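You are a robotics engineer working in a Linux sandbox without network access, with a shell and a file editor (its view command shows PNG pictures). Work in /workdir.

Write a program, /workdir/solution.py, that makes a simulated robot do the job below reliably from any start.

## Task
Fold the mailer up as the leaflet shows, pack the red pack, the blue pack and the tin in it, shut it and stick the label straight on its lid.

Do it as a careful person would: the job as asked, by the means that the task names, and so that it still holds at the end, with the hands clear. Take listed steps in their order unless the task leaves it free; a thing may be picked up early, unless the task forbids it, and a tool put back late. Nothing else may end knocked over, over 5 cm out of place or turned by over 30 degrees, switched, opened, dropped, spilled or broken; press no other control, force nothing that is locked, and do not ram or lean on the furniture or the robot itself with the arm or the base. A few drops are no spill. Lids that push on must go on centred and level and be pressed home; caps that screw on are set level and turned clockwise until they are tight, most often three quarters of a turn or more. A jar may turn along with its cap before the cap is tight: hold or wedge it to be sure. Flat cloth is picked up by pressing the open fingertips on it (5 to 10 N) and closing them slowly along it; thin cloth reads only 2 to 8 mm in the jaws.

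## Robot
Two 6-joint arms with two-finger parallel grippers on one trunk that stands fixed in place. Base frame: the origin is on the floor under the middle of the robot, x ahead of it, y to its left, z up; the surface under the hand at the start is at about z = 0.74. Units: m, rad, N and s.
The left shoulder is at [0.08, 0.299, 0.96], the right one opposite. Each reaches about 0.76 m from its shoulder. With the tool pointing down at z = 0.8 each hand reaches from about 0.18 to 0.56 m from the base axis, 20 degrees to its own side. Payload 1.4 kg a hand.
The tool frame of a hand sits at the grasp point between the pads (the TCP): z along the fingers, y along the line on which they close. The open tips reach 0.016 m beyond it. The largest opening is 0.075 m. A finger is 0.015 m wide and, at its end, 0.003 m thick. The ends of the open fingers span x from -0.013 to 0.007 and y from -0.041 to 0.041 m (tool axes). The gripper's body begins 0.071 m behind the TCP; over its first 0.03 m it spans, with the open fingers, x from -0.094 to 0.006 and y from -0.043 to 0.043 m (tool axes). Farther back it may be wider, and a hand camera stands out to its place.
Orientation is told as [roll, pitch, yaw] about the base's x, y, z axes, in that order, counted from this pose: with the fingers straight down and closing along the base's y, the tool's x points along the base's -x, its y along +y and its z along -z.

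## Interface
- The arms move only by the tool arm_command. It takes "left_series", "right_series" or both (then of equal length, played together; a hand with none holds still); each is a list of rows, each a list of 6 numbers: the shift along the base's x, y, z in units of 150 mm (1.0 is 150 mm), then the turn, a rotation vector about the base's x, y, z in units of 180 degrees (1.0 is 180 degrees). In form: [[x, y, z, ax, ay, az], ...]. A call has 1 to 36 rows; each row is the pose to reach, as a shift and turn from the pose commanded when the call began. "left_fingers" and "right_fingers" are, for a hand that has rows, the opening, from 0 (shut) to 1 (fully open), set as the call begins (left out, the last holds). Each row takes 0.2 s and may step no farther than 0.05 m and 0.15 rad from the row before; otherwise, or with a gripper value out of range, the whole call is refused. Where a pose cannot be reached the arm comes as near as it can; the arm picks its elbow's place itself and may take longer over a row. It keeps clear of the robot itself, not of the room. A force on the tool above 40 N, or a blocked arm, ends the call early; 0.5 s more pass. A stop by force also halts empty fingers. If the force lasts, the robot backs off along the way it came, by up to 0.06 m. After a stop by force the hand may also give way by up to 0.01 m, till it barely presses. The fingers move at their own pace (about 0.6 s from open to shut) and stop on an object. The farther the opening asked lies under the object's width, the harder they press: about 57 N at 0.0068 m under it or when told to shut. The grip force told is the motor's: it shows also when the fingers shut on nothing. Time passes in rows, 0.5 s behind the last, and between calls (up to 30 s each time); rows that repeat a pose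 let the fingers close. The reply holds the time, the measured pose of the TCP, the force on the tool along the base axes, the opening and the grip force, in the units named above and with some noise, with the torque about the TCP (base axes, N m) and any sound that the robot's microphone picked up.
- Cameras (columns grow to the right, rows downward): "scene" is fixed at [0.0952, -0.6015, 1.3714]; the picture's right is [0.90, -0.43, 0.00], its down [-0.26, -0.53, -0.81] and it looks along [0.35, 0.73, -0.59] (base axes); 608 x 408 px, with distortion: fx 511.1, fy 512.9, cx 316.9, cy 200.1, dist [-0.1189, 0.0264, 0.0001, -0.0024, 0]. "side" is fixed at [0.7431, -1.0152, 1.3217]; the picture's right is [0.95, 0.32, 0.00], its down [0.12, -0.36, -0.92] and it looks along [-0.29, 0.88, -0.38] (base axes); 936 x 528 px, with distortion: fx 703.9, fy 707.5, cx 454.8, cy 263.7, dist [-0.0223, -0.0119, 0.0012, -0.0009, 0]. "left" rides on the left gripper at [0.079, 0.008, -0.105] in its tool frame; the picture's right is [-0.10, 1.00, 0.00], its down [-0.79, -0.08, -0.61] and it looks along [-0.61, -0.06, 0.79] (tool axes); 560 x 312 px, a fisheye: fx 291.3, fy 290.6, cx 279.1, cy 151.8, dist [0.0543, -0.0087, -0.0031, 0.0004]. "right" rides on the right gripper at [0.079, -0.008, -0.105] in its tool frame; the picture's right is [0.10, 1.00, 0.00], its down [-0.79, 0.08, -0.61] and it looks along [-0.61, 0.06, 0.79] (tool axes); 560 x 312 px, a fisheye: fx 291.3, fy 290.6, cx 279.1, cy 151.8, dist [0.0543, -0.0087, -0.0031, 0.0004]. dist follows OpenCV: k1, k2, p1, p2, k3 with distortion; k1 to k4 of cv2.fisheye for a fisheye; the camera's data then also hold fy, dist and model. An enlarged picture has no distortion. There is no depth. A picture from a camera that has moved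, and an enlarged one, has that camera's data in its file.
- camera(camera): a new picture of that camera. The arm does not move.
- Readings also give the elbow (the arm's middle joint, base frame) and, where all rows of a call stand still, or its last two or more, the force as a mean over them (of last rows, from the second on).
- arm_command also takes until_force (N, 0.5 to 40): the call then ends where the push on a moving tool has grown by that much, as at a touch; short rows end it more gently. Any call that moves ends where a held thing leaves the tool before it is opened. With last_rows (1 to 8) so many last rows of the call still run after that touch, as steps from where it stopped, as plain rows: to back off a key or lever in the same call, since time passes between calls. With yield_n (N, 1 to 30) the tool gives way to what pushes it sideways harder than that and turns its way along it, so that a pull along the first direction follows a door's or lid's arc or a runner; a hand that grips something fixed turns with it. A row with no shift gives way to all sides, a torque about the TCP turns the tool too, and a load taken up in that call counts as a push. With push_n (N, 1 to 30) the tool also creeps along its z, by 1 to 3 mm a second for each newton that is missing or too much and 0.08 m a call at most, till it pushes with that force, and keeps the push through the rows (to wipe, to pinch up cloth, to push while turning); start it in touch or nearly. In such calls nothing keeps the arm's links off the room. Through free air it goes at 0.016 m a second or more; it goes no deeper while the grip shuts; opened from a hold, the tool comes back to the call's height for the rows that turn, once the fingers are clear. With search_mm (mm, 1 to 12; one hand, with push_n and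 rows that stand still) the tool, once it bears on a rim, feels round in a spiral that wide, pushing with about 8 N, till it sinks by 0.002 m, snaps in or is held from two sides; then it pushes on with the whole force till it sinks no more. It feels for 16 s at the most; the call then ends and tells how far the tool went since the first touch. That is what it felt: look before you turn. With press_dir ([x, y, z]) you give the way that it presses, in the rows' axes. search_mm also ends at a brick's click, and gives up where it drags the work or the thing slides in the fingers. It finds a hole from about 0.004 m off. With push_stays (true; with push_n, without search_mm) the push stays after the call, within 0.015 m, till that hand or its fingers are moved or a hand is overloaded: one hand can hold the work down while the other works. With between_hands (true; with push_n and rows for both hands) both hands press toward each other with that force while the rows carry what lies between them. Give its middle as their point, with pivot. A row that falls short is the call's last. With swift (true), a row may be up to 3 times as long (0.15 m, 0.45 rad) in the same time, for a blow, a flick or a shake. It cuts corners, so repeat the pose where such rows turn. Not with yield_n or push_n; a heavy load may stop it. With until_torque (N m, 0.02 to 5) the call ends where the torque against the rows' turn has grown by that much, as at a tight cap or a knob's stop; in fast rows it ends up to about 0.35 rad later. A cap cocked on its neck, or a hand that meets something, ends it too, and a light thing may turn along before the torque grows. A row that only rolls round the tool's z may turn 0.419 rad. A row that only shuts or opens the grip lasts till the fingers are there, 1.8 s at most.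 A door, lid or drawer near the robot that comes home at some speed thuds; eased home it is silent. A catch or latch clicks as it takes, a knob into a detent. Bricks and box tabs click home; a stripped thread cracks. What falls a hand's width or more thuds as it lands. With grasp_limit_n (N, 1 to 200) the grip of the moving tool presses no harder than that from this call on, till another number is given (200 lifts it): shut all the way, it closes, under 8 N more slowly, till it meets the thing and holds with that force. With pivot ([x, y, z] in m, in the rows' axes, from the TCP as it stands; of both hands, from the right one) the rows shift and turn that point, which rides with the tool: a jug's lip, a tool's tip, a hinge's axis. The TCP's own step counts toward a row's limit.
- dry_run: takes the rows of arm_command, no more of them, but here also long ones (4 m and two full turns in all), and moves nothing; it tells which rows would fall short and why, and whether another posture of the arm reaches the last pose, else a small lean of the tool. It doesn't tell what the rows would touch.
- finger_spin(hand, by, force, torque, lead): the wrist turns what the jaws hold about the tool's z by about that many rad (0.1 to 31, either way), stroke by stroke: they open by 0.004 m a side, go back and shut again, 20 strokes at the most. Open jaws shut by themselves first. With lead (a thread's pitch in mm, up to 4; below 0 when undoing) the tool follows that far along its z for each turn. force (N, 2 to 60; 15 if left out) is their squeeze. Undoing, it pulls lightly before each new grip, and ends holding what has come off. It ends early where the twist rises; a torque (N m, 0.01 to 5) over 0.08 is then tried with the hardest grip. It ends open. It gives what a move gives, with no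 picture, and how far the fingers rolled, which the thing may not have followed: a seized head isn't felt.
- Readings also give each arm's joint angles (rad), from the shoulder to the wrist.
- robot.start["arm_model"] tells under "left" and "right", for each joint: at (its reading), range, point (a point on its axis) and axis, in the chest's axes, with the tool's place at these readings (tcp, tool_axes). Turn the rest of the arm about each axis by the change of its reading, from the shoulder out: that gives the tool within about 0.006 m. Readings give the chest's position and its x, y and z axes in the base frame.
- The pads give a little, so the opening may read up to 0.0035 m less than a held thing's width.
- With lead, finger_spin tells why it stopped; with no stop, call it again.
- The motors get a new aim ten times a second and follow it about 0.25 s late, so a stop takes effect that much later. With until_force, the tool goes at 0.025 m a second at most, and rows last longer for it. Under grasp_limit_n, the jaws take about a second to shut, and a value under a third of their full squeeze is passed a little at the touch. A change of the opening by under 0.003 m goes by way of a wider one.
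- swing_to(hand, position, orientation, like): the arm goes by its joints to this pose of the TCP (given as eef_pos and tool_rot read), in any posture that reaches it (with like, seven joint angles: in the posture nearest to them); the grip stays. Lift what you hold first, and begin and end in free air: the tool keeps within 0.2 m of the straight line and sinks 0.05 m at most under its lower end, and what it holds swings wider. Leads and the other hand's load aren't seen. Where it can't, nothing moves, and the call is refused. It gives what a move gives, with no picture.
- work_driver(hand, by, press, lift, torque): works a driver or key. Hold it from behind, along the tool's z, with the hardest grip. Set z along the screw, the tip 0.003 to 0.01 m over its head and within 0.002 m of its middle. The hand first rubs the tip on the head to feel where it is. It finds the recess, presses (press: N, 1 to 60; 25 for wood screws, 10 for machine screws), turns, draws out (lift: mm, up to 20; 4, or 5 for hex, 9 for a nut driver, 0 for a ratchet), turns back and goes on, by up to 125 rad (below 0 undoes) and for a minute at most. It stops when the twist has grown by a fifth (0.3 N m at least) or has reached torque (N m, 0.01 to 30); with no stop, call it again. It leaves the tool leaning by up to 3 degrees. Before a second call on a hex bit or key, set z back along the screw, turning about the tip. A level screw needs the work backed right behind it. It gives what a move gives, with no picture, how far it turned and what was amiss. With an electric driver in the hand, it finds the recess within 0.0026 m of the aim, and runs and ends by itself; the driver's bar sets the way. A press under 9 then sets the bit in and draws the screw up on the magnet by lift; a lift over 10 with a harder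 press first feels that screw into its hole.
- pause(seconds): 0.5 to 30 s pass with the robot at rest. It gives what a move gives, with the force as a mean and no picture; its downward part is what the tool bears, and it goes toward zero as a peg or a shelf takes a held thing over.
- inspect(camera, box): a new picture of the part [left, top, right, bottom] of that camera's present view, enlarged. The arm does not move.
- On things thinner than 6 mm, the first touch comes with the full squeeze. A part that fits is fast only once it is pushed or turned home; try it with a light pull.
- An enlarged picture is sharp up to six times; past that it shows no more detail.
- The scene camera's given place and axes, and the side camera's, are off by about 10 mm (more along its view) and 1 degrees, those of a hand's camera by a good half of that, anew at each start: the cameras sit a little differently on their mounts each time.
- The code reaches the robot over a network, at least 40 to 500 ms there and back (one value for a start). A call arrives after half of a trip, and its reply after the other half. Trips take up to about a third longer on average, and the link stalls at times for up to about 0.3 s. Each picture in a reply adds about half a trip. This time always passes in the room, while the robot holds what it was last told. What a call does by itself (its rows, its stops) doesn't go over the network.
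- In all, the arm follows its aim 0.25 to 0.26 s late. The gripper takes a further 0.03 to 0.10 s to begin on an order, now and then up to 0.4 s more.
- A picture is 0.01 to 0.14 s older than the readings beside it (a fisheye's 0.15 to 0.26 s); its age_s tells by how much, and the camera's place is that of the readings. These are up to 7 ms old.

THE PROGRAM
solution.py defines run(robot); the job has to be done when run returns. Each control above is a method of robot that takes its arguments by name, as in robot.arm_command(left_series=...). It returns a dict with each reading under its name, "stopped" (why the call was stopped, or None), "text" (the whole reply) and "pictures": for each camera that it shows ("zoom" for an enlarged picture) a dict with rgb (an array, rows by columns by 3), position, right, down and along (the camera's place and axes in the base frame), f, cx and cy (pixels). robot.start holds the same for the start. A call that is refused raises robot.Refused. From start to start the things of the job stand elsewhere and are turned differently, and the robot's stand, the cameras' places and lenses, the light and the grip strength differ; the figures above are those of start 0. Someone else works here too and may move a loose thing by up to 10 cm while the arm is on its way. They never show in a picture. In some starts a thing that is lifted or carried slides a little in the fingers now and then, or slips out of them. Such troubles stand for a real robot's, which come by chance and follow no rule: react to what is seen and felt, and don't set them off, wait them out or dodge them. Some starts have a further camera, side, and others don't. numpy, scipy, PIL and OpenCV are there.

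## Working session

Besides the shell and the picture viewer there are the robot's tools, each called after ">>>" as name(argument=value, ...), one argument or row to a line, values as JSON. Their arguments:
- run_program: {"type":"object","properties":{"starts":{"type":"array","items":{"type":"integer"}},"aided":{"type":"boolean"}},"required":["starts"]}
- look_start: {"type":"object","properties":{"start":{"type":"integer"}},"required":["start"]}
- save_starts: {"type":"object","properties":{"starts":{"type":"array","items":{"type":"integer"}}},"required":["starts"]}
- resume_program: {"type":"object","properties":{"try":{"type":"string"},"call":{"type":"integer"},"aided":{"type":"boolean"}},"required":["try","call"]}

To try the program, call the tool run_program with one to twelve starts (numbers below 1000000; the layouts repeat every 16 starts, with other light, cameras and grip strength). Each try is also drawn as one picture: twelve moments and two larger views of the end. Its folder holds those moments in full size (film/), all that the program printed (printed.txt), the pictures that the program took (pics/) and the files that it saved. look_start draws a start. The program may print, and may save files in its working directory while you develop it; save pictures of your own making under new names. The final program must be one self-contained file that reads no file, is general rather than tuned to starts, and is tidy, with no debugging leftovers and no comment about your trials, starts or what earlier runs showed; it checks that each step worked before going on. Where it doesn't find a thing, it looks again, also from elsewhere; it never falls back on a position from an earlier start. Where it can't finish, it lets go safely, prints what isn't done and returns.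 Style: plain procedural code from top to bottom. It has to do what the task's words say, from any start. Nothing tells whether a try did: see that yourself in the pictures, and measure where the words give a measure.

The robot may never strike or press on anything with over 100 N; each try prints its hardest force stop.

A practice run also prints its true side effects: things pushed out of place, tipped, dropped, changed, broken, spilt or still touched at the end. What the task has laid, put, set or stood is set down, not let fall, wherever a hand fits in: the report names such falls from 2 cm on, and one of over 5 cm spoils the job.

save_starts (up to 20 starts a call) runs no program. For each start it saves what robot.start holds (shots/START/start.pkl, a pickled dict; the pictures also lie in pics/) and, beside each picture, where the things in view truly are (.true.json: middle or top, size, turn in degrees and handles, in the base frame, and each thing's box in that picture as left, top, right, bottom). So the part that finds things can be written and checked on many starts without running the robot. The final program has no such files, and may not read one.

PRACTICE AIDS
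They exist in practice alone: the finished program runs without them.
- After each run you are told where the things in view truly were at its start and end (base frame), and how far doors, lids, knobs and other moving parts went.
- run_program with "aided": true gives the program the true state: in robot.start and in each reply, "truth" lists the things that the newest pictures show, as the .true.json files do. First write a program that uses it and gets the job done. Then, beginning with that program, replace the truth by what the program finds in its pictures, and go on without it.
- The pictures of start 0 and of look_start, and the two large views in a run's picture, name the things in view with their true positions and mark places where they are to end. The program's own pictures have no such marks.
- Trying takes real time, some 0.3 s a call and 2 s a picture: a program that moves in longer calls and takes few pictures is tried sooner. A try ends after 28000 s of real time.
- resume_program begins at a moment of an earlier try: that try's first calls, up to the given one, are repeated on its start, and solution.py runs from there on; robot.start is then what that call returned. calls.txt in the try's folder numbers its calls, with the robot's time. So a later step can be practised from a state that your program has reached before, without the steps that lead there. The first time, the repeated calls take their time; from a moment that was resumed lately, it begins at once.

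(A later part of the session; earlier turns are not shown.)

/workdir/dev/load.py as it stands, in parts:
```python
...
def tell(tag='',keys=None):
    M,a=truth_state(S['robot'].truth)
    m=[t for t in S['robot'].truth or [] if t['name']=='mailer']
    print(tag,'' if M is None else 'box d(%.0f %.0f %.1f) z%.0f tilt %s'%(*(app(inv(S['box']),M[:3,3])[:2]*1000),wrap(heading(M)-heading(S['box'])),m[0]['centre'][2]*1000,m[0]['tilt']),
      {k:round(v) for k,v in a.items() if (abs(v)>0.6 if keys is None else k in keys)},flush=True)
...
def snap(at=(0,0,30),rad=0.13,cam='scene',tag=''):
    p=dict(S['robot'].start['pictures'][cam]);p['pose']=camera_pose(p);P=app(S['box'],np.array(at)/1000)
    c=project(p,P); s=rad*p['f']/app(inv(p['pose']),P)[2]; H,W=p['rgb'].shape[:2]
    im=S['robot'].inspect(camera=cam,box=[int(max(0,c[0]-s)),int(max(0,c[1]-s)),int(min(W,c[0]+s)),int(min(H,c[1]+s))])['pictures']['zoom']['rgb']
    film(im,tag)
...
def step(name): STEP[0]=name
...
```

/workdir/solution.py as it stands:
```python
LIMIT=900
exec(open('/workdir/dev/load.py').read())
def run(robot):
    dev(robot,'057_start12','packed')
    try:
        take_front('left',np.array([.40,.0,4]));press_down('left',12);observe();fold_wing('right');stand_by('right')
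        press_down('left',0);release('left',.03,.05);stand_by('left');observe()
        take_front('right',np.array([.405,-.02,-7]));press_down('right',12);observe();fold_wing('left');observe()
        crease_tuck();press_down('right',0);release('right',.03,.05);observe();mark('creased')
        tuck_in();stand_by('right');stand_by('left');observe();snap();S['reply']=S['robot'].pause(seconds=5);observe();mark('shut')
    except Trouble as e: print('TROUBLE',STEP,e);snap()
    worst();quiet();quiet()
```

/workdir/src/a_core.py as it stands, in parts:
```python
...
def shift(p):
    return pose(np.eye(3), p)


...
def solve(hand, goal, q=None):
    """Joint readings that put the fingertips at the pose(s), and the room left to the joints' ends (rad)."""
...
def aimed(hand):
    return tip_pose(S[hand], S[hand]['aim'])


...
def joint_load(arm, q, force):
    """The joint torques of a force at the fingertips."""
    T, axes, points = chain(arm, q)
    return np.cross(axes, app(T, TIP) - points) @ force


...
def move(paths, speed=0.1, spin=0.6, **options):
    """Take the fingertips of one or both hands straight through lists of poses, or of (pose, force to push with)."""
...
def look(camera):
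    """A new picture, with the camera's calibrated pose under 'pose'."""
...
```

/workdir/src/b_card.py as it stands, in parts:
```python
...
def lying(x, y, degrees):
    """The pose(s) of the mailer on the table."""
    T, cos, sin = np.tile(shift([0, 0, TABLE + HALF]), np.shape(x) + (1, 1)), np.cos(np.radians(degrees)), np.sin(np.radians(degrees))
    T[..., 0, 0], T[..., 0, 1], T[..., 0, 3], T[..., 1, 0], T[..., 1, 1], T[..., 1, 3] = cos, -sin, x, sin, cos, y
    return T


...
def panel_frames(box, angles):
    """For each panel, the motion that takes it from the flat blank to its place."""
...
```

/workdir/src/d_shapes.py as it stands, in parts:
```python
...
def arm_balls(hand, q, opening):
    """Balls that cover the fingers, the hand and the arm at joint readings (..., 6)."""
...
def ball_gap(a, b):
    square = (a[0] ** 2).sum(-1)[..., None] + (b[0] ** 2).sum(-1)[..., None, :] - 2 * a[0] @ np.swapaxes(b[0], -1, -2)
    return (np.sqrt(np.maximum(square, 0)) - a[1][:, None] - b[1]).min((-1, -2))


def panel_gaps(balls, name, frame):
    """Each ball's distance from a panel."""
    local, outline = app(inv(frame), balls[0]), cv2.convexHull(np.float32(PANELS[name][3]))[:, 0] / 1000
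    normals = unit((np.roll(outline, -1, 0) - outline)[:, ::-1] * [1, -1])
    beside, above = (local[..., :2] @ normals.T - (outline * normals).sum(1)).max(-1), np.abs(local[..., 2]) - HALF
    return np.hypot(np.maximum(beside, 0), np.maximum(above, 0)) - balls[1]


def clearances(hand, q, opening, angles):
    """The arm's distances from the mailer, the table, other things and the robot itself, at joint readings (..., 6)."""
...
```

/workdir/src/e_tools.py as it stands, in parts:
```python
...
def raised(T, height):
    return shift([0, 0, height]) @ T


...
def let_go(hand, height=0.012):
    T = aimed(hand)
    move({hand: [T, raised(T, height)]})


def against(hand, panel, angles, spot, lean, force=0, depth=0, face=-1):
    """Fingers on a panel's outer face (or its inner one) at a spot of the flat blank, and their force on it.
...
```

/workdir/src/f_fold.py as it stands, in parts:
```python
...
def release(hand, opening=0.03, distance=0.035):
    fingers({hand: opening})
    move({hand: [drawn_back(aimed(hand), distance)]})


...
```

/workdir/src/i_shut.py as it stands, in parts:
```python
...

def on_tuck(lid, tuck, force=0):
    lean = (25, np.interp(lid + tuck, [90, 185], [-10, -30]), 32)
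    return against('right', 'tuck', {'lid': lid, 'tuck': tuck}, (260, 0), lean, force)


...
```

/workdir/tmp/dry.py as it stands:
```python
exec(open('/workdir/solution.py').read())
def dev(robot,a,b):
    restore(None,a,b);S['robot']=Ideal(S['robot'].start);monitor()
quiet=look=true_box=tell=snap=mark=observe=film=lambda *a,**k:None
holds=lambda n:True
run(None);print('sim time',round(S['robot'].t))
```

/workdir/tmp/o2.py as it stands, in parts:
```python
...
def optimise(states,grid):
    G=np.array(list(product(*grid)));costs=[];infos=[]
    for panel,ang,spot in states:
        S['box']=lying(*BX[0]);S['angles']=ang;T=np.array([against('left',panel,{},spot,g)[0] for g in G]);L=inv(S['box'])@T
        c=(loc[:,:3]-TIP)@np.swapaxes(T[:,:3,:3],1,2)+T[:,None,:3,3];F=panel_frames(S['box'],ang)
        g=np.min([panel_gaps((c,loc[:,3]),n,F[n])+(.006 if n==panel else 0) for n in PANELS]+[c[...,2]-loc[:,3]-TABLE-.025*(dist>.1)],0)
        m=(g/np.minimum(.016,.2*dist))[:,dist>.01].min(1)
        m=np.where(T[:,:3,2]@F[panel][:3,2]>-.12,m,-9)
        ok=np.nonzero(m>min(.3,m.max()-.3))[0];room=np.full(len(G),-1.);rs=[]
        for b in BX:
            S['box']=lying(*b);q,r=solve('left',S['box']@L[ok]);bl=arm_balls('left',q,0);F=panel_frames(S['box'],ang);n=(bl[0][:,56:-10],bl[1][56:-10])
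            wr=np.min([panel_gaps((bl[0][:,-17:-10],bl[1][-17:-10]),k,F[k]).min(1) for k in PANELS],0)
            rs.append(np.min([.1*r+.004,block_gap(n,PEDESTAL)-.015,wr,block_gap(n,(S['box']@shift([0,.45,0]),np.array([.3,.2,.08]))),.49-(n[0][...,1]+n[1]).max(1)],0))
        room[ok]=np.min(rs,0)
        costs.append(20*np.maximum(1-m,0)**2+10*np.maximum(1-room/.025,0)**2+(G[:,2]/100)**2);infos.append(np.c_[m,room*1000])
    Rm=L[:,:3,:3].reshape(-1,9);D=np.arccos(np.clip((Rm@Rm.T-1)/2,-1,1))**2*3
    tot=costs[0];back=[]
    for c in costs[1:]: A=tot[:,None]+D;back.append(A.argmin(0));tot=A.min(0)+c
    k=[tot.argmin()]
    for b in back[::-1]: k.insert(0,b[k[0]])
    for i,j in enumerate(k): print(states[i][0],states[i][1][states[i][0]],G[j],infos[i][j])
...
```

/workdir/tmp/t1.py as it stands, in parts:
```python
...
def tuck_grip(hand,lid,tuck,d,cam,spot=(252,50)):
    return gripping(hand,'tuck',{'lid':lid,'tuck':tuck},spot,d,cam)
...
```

```bash
cd /workdir; cat > tmp/o4.py <<'E'
exec(open('/workdir/tmp/o2.py').read().split("if __name__")[0])
BX=[(.40,.02,7),(.42,.0,0),(.40,.04,8)]
W=dict(front=90,back=90)
for s in 'LR': W.update({'front ear '+s:90,'back ear '+s:90,'outer '+s:90,'top '+s:90,'inner '+s:90,'wing '+s:93})
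for ys in(range(-120,-30,15),range(-30,31,15),range(45,136,15)):
  g=(ys,range(-70,21,6),range(0,56,8))
  optimise([('tuck',{**W,'lid':l,'tuck':t},(260,0)) for l,t in((5,76),(10,110),(40,118),(67,118))],g)
E
sed -i 's/+(.006 if n==panel else 0)/+(.001 if n==panel else 0)/' tmp/o2.py; python3 tmp/o4.py
```

```text
tuck 76 [-120  -40    0] [ 1.82 83.46]
tuck 110 [-120  -40    0] [ 4.1  84.96]
tuck 118 [-120  -40    0] [ 3.61 80.77]
tuck 118 [-120  -40    0] [ 2.27 39.81]
tuck 76 [ 30 -52   0] [ 2.58 82.32]
tuck 110 [ 30 -52   0] [ 4.12 78.09]
tuck 118 [ 30 -52   0] [ 3.55 38.95]
tuck 118 [ 30 -52   0] [ 1.14 22.72]
tuck 76 [ 45 -52   0] [ 2.47 56.58]
tuck 110 [ 45 -52   0] [ 4.06 54.47]
tuck 118 [ 45 -52   0] [ 3.57 44.04]
tuck 118 [ 45 -52   0] [ 1.5  33.18]
```

```bash
cd /workdir; python3 - <<'E'
s=open('src/i_shut.py').read()
a=s.index('def on_tuck')
s=s[:a]+'''def on_tuck(lid, tuck, push=0, drag=0):
    """The right hand's fingers on the tuck flap: their push bends it, and their friction draws the lid down."""
    T, force = against('right', 'tuck', {'lid': lid, 'tuck': tuck}, (259, -8), (-115, -42, 8), push)
    return T, force + drag * way('right', *ry(-90 - lid - tuck)[:, 0])


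def on_lid(lid, force=0):
    return against('left', 'lid', {'lid': lid}, (200, 25), (0, -4, 32), force)


K=['front','back', 'lid', 'tuck', 'wing L', 'wing R']  #DEV

def tuck_in():
    step('tuck')  #DEV
    go('right', raised(on_tuck(6, 76)[0], 0.015), 0)
    move({'right': [on_tuck(6, 76, 2)]}, speed=0.05)
    release('left', 0.016, 0.05)
    backing = against('left', 'back', {}, (92, 18), (-15, 3, 42))[0]
    go('left', shift(way('left', 0.02, 0.01, 0.01)) @ backing, 0)
    move({'left': [backing]})
    for state in ((5, 104, 5, 0), (17, 112, 4.7, 2.2), (34, 116, 4.5, 1.3), (50, 118, 4.3, 1.3), (67, 116, 3.8, 1.3)):
        move({'right': [on_tuck(*state)]}, speed=0.06)
        look('side');tell('  tuck ' + tip('left')+tip('right'), K)  #DEV
    snap(cam='side')  #DEV
    move({'right': [on_tuck(68, 110, 2, 1)], 'left': [shift(way('left', 0.008, 0, 0.045)) @ backing, on_lid(58), on_lid(70, 0.5)]})
    look('side');tell('  on lid ' + tip('left')+tip('right'), K)  #DEV
    move({'right': [shift(way('right', -0.03, 0.015, 0.025)) @ aimed('right')]})
    look('side');tell('  right off ' + tip('left'), K);snap(cam='side')  #DEV
    move({'left': [on_lid(90, 2), on_lid(90, 5)]}, speed=0.05, wait=15)
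    look('side');tell('  pressed ' + tip('left'), K);snap(cam='side')  #DEV
    S['angles'].update(lid=90, tuck=90)
    let_go('left', 0.04)
'''
open('src/i_shut.py','w').write(s)
E
python3 tmp/dry.py | cut -c1-300
```

```text
  tight: tuck r/partner=-28 tuck l/partner=-26
sim time 114
```

```bash
cd /workdir; python3 - <<'E'
exec(open('tmp/t1.py').read().split('def tuck_grip')[0])
S['box']=lying(.405,-.02,-7);S['angles'].update(lid=6,tuck=76)
def told(h,st):
    q,r=solve(h,st[0]);return q+joint_load(S[h],q,st[1])/STIFFNESS,r
Ls=[told('left',s) for s in[(tuck_grip(78),UP*0),against('left', 'back', {}, (92, 18), (-15, 3, 42)),on_lid(58),on_lid(70,.5)]];print([r for q,r in Ls])
for v in(-8,10):
 for lean in((-115,-42,8),(-115,-42,25),(-105,-45,30),(-95,-48,35),(50,-52,10),(60,-52,20),(45,-54,25),(30,-56,15),(75,-48,25)):
    Rs=[told('right',against('right','tuck',{'lid':l,'tuck':t},(259,v),lean,f)) for l,t,f in((6,76,2),(5,104,5),(68,110,2),(68,110,2))]
    A={**S['angles'],'lid':68,'tuck':118};q,r=solve('right',against('right','tuck',A,(259,v),lean)[0]);bl=arm_balls('right',q,0);F=panel_frames(S['box'],A)
    g=panel_gaps(bl,'tuck',F['tuck'])
    print(v,lean,[round(1000*ball_gap(arm_balls('left',L[0],0),arm_balls('right',R[0],0))) for L,R in zip(Ls,Rs)],round(float(min(r for q,r in Rs)),2),{k:round(1000*x) for k,x in clearances('right',q,0,A).items() if k in('body','table','pedestal')})
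E
```

```text
[array(0.13), array(0.48), array(0.9), array(0.98)]
-8 (-115, -42, 8) [31, 36, -6, -11] 0.89 {'body': 16, 'table': 61, 'pedestal': 37}
-8 (-115, -42, 25) [35, 74, 18, 18] 0.78 {'body': 16, 'table': 61, 'pedestal': 34}
-8 (-105, -45, 30) [35, 75, 28, 22] 0.72 {'body': 16, 'table': 60, 'pedestal': 31}
-8 (-95, -48, 35) [36, 76, 39, 25] 0.66 {'body': 15, 'table': 60, 'pedestal': 24}
-8 (50, -52, 10) [33, 77, 42, 29] 0.22 {'body': 10, 'table': 60, 'pedestal': 36}
-8 (60, -52, 20) [39, 77, 47, 28] 0.01 {'body': 13, 'table': 61, 'pedestal': 16}
-8 (45, -54, 25) [39, 78, 48, 30] 0.26 {'body': 11, 'table': 60, 'pedestal': 9}
-8 (30, -56, 15) [39, 78, 45, 30] 0.56 {'body': 11, 'table': 59, 'pedestal': 21}
-8 (75, -48, 25) [39, 77, 38, 23] -0.28 {'body': 13, 'table': 61, 'pedestal': 7}
10 (-115, -42, 8) [45, 51, -2, -7] 0.9 {'body': 16, 'table': 61, 'pedestal': 35}
10 (-115, -42, 25) [51, 87, 31, 31] 0.7 {'body': 16, 'table': 61, 'pedestal': 32}
10 (-105, -45, 30) [52, 87, 42, 37] 0.64 {'body': 16, 'table': 60, 'pedestal': 30}
10 (-95, -48, 35) [53, 88, 49, 37] 0.58 {'body': 15, 'table': 60, 'pedestal': 23}
10 (50, -52, 10) [50, 90, 56, 41] 0.25 {'body': 10, 'table': 60, 'pedestal': 34}
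10 (60, -52, 20) [56, 90, 56, 41] 0.04 {'body': 13, 'table': 61, 'pedestal': 13}
10 (45, -54, 25) [57, 91, 57, 42] 0.28 {'body': 11, 'table': 60, 'pedestal': 7}
10 (30, -56, 15) [57, 91, 57, 43] 0.53 {'body': 11, 'table': 59, 'pedestal': 18}
10 (75, -48, 25) [56, 90, 49, 36] -0.26 {'body': 13, 'table': 61, 'pedestal': 4}
```

```bash
cd /workdir; sed -i 's/(259, -8), (-115, -42, 8)/(259, -6), (-108, -43, 30)/' src/i_shut.py; python3 tmp/dry.py | cut -c1-300
```

```text
  tight: 
sim time 112
```

>>> resume_program(
  try="057_start12",
  call=275,
  aided=true,
)

```text
start 12: the program ran to its end; ended at 740 s after 71 calls; force stops 0; side effects: none; picture: runs/065_start12/film.png
truly, at the start (base frame, m): mailer middle [0.352, 0.043, 0.741], turned -74.0 degrees; red pack middle [0.355, 0.411, 0.751], turned -101.0 degrees; mailer inside top [0.356, 0.044, 0.743], turned -74.0 degrees; blue pack middle [0.44, 0.308, 0.751], turned 23.0 degrees; tin middle [0.558, 0.309, 0.75], turned 139.0 degrees; label middle [0.511, -0.24, 0.815], turned -55.0 degrees; mailer right front ear middle [0.304, -0.093, 0.741], turned to -0.0 degrees (shut 90.0, open 0.0); mailer front wall middle [0.27, 0.02, 0.741], turned to 0.0 degrees (shut 90.0, open 0.0); mailer right outer wall middle [0.387, -0.077, 0.741], turned to -0.0 degrees (shut 90.0, open 0.0); mailer right wall top middle [0.396, -0.108, 0.741], turned to 0.0 degrees (shut 90.0, open 0.0); mailer right inner wall middle [0.404, -0.139, 0.741], turned to 0.0 degrees (shut 90.0, open 0.0); mailer left inner wall middle [0.3, 0.225, 0.741], turned to 0.0 degrees (shut 90.0, open 0.0); mailer left wall top middle [0.309, 0.194, 0.741], turned to 0.0 degrees (shut 90.0, open 0.0); mailer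 left front ear middle [0.239, 0.133, 0.741], turned to -0.0 degrees (shut 90.0, open 0.0); mailer left outer wall middle [0.318, 0.163, 0.741], turned to -0.0 degrees (shut 90.0, open 0.0); mailer right back ear middle [0.465, -0.046, 0.741], turned to 0.0 degrees (shut 90.0, open 0.0)
truly, at the end (base frame, m): mailer middle [0.406, -0.014, 0.741], turned -95.0 degrees; red pack middle [0.407, -0.058, 0.754], turned 174.0 degrees; mailer inside top [0.41, -0.015, 0.743], turned -95.0 degrees; blue pack middle [0.422, 0.041, 0.754], turned -2.0 degrees; tin middle [0.427, -0.007, 0.753], turned 129.0 degrees; label middle [0.511, -0.24, 0.815], turned -55.0 degrees; mailer right lid wing middle [0.397, -0.097, 0.815], turned to 94.4 degrees (shut 90.0, open 0.0); mailer left lid wing middle [0.411, 0.07, 0.815], turned to 90.7 degrees (shut 90.0, open 0.0); mailer right wall top middle [0.399, -0.107, 0.8], turned to 80.5 degrees (shut 90.0, open 0.0); mailer left wall top middle [0.414, 0.078, 0.8], turned to 81.4 degrees (shut 90.0, open 0.0); mailer tuck flap middle [0.347, -0.009, 0.862], turned to 37.8 degrees (shut 90.0, open 0.0); mailer right front ear middle [0.368, -0.104, 0.769], turned to 89.5 degrees (shut 90.0, open 0.0); mailer right outer wall middle [0.399, -0.11, 0.771], turned to 89.6 degrees (shut 90.0, open 0.0); mailer right inner wall middle [0.399, -0.103, 0.772], turned to 98.7 degrees (shut 90.0, open 0.0); mailer left outer wall middle [0.414, 0.081, 0.771], turned to 89.6 degrees (shut 90.0, open 0.0); mailer left inner wall middle [0.414, 0.074, 0.772], turned to 97.8 degrees (shut 90.0, open 0.0)
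truly, parts that move: mailer right front ear turns from 90 (shut) to 0 (open) degrees: -0 at the start, -0 to 89.5 on the way, 89.5 at the end; mailer front wall turns from 90 (shut) to 0 (open) degrees: 0 at the start, 0 to 90.8 on the way, 90.1 at the end; mailer right outer wall turns from 90 (shut) to 0 (open) degrees: -0 at the start, -0 to 89.6 on the way, 89.6 at the end; mailer right wall top turns from 90 (shut) to 0 (open) degrees: 0 at the start, 0 to 80.5 on the way, 80.5 at the end; mailer right inner wall turns from 90 (shut) to 0 (open) degrees: 0 at the start, 0 to 98.8 on the way, 98.7 at the end; mailer left inner wall turns from 90 (shut) to 0 (open) degrees: 0 at the start, 0 to 98 on the way, 97.8 at the end; mailer left wall top turns from 90 (shut) to 0 (open) degrees: 0 at the start, 0 to 81.4 on the way, 81.4 at the end; mailer left front ear turns from 90 (shut) to 0 (open) degrees: -0 at the start, -0 to -0 on the way, -0 at the end
                                                                                                                                                                                                                                                                                                                                                                                                                                                                                                                                                                                                                                                                                                                                                                                                                                                                                                                                                                                                                                    .
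                                                                                                                                                                                                                                                                                                                                                                                                                                                                                                                                                                                                                                                                                                                                                                                                                                                                                                                                                                                                                                                                                                                                                                                                                                                                                                                                                                                                                                                                                                                                                            .
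```

```bash
cd /workdir; ./log 15
```

```text
 crease l at [23.5 48.6 172.5] aim [24 48 172] F [-0 1 3] box d(-2 3 1.0) {lid:6 tuck:76 back:89}
observe box d(-2 3 1.0) {front:90 lid:6 tuck:76 wing L:92  wing R:94 back:89}
MARK creased call 314 t=683.9 real=183
 tuck l at [68.7 18.4 44.6] aim [65 18 35] F [-6 1 1]r at [26.5 9.4 171.4] aim [16 6 161] F [-1 0 6] box d(-10 1 1.6) {back:90 lid:10 tuck:57 wing L:91 wing R:94}
 tuck l at [68.5 18.2 43.8] aim [65 18 35] F [-2 1 1]r at [15.3 11.1 167.5] aim [-2 6 145] F [0 -1 10] box d(-10 1 1.6) {back:91 lid:16 tuck:54 wing L:91 wing R:94}
 tuck l at [68.5 18.1 43.8] aim [65 18 35] F [-3 1 1]r at [2.7 10.8 162.2] aim [-23 6 122] F [-2 -2 11] box d(-10 1 1.6) {back:91 lid:23 tuck:51 wing L:91 wing R:94}
 tuck l at [68.6 18 43.7] aim [65 18 35] F [-2 1 1]r at [-11.8 11.4 131.7] aim [-37 6 97] F [-1 1 5] box d(4 5 2.6) {front:90 back:91 lid:56 tuck:43 wing L:91 wing R:94}
 tuck l at [68.8 17.9 43.7] aim [65 18 35] F [-3 1 0]r at [-29.8 1.9 80 ] aim [-45 6 67] F [1 -1 2] box d(5 3 2.6) {front:90 back:91 lid:78 tuck:43 wing L:91 wing R:94}
 on lid l at [-19.9 25.9 90.2] aim [-20 25 94] F [3 -1 -0]r at [-39 3.8 74.7] aim [-49 6 66] F [1 1 2] box d(3 3 1.6) {front:90 lid:82 tuck:43 wing L:91 wing R:94 back:91}
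 right off l at [-20.3 26 89.7] aim [-20 25 94] F [3 -1 -0] box d(-3 2 1.6) {front:90 back:91 lid:69 tuck:43 wing L:91 wing R:94}
 pressed l at [-25.4 25.9 63.6] aim [-28 25 63] F [1 2 8] box d(-3 1 1.6) {front:90 back:91 lid:87 tuck:34 wing L:91}
observe box d(-5 3 2.0) {tuck:38 wing L:91 wing R:94 back:144 front:90}
observe box d(-2 3 0.6) {tuck:38 wing L:91 wing R:94 back:144 front:90}
MARK shut call 346 t=738.8 real=297
 tight:
04:01
```

```bash
cd /workdir; cat > last_pics <<'E'
#!/usr/bin/env python3
import cv2,glob,numpy as np,sys
cam,a,b=sys.argv[1],int(sys.argv[2]),int(sys.argv[3]);box=list(map(int,sys.argv[4:8]))
d=sorted(glob.glob('/workdir/runs/'+(sys.argv[8] if len(sys.argv)>8 else '')+'*'))[-1];f=sorted(glob.glob(d+f'/pics/*_{cam}.png'))[a:b or None];print([x.split('/')[-1] for x in f])
I=[cv2.imread(x) for x in f]
if box: I=[i[box[1]:box[3],box[0]:box[2]] for i in I]
I=[cv2.resize(i,(500,500*i.shape[0]//i.shape[1]),interpolation=cv2.INTER_CUBIC) for i in I]
while len(I)%3: I.append(I[0]*0)
cv2.imwrite('/workdir/tmp/a.jpg',np.vstack([np.hstack(I[k:k+3]) for k in range(0,len(I),3)]))
E
chmod +x last_pics; ./last_pics side -8 -2 290 60 560 290
```

```text
['375_side.png', '377_side.png', '379_side.png', '381_side.png', '383_side.png', '386_side.png']
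```

View /workdir/tmp/a.jpg

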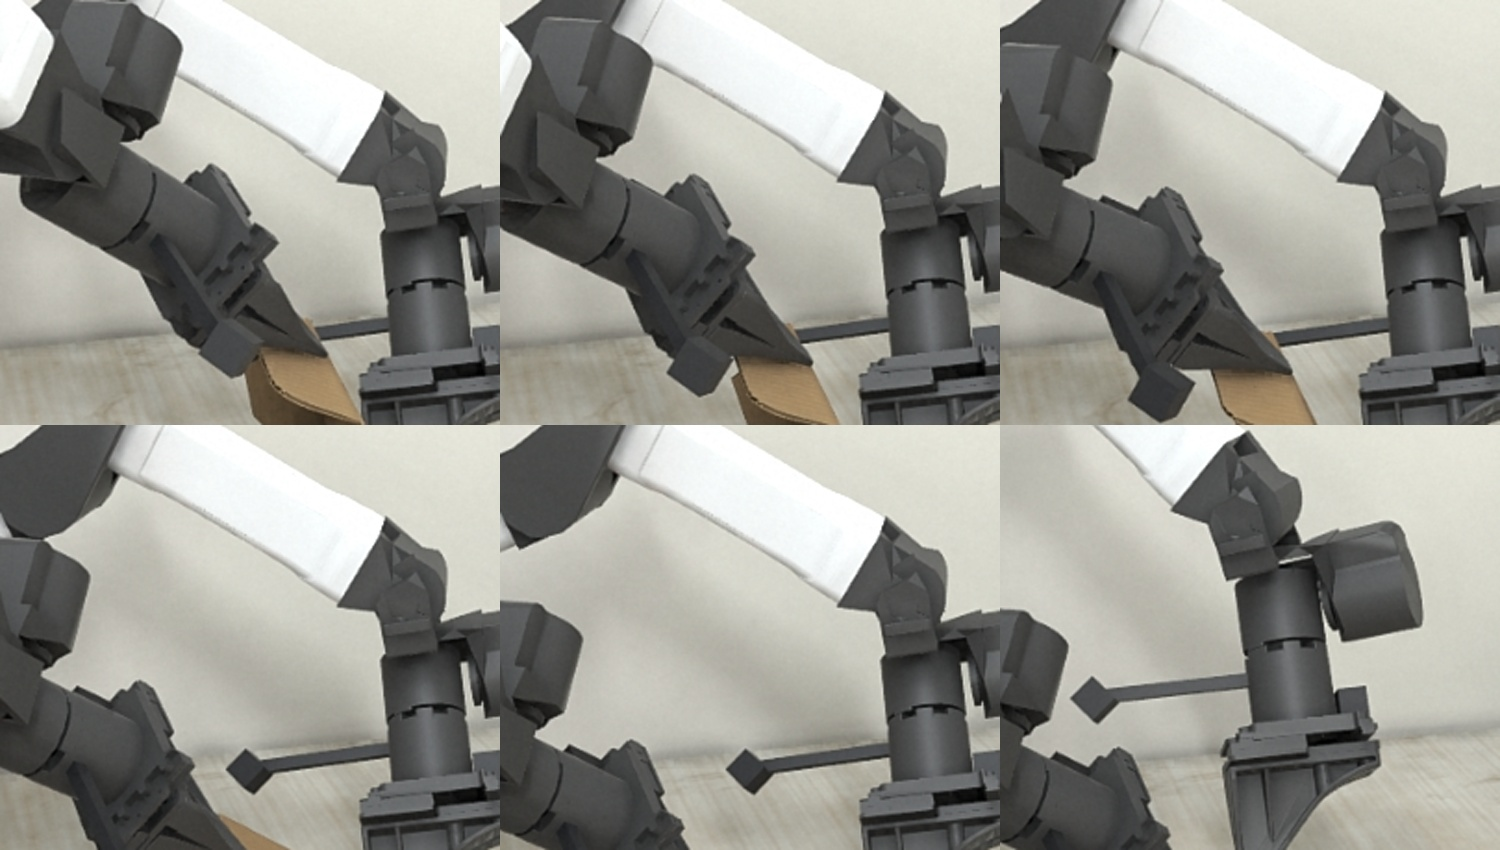

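```bash
cd /workdir && ls -la . src dev && wc -l src/*.py dev/*.py && cat solution.py
```

```text
.:
total 64
drwxr-xr-x 10 agent agent 4096 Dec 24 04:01 .
drwxr-xr-x 22 root  root  4096 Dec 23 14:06 ..
-rwxr-xr-x  1 agent agent  302 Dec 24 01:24 all16
drwxr-xr-x  6 agent agent 4096 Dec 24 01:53 bak
drwxr-xr-x  3 agent agent 4096 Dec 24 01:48 dev
-rwxr-xr-x  1 agent agent  145 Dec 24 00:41 last
-rwxr-xr-x  1 agent agent  625 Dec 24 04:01 last_pics
-rwxr-xr-x  1 agent agent  501 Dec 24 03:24 log
drwxr-xr-x  2 agent agent 4096 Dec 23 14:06 pics
drwxr-xr-x 67 agent agent 4096 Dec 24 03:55 runs
drwxr-xr-x 18 agent agent 4096 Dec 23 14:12 shots
-rw-r--r--  1 agent agent  737 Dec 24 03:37 solution.py
drwxr-xr-x  2 agent agent 4096 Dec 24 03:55 src
drwxr-xr-x  3 agent agent 4096 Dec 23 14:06 start0
drwxr-xr-x  2 agent agent 4096 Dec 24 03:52 tmp

dev:
total 44
drwxr-xr-x  3 agent agent 4096 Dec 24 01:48 .
drwxr-xr-x 10 agent agent 4096 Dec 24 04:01 ..
drwxr-xr-x  2 agent agent 4096 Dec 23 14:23 __pycache__
-rw-r--r--  1 agent agent 5946 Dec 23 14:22 base.py
-rw-r--r--  1 agent agent 5076 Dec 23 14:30 card.py
-rw-r--r--  1 agent agent 8870 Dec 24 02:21 load.py
-rw-r--r--  1 agent agent 2512 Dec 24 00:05 opt.py

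src:
total 92
drwxr-xr-x  2 agent agent  4096 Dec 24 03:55 .
drwxr-xr-x 10 agent agent  4096 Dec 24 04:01 ..
-rw-r--r--  1 agent agent 14857 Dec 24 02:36 a_core.py
-rw-r--r--  1 agent agent  7116 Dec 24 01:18 b_card.py
-rw-r--r--  1 agent agent  6078 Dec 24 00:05 c_calib.py
-rw-r--r--  1 agent agent  4018 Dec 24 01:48 d_shapes.py
-rw-r--r--  1 agent agent  8520 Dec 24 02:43 e_tools.py
-rw-r--r--  1 agent agent  2220 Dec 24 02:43 e_wares.py
-rw-r--r--  1 agent agent  5271 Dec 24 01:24 e_xplan.py
-rw-r--r--  1 agent agent  7236 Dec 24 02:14 f_fold.py
-rw-r--r--  1 agent agent  5482 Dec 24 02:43 g_sides.py
-rw-r--r--  1 agent agent  1096 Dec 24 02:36 h_pack.py
-rw-r--r--  1 agent agent  3579 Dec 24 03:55 i_shut.py
  353 src/a_core.py
  130 src/b_card.py
  128 src/c_calib.py
   66 src/d_shapes.py
  180 src/e_tools.py
   46 src/e_wares.py
   87 src/e_xplan.py
  163 src/f_fold.py
  133 src/g_sides.py
   27 src/h_pack.py
   71 src/i_shut.py
  111 dev/base.py
   83 dev/card.py
  140 dev/load.py
   36 dev/opt.py
 1754 total
LIMIT=900
exec(open('/workdir/dev/load.py').read())
def run(robot):
    dev(robot,'057_start12','packed')
    try:
        take_front('left',np.array([.40,.0,4]));press_down('left',12);observe();fold_wing('right');stand_by('right')
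        press_down('left',0);release('left',.03,.05);stand_by('left');observe()
        take_front('right',np.array([.405,-.02,-7]));press_down('right',12);observe();fold_wing('left');observe()
        crease_tuck();press_down('right',0);release('right',.03,.05);observe();mark('creased')
        tuck_in();stand_by('right');stand_by('left');observe();snap();S['reply']=S['robot'].pause(seconds=5);observe();mark('shut')
    except Trouble as e: print('TROUBLE',STEP,e);snap()
    worst();quiet();quiet()
```

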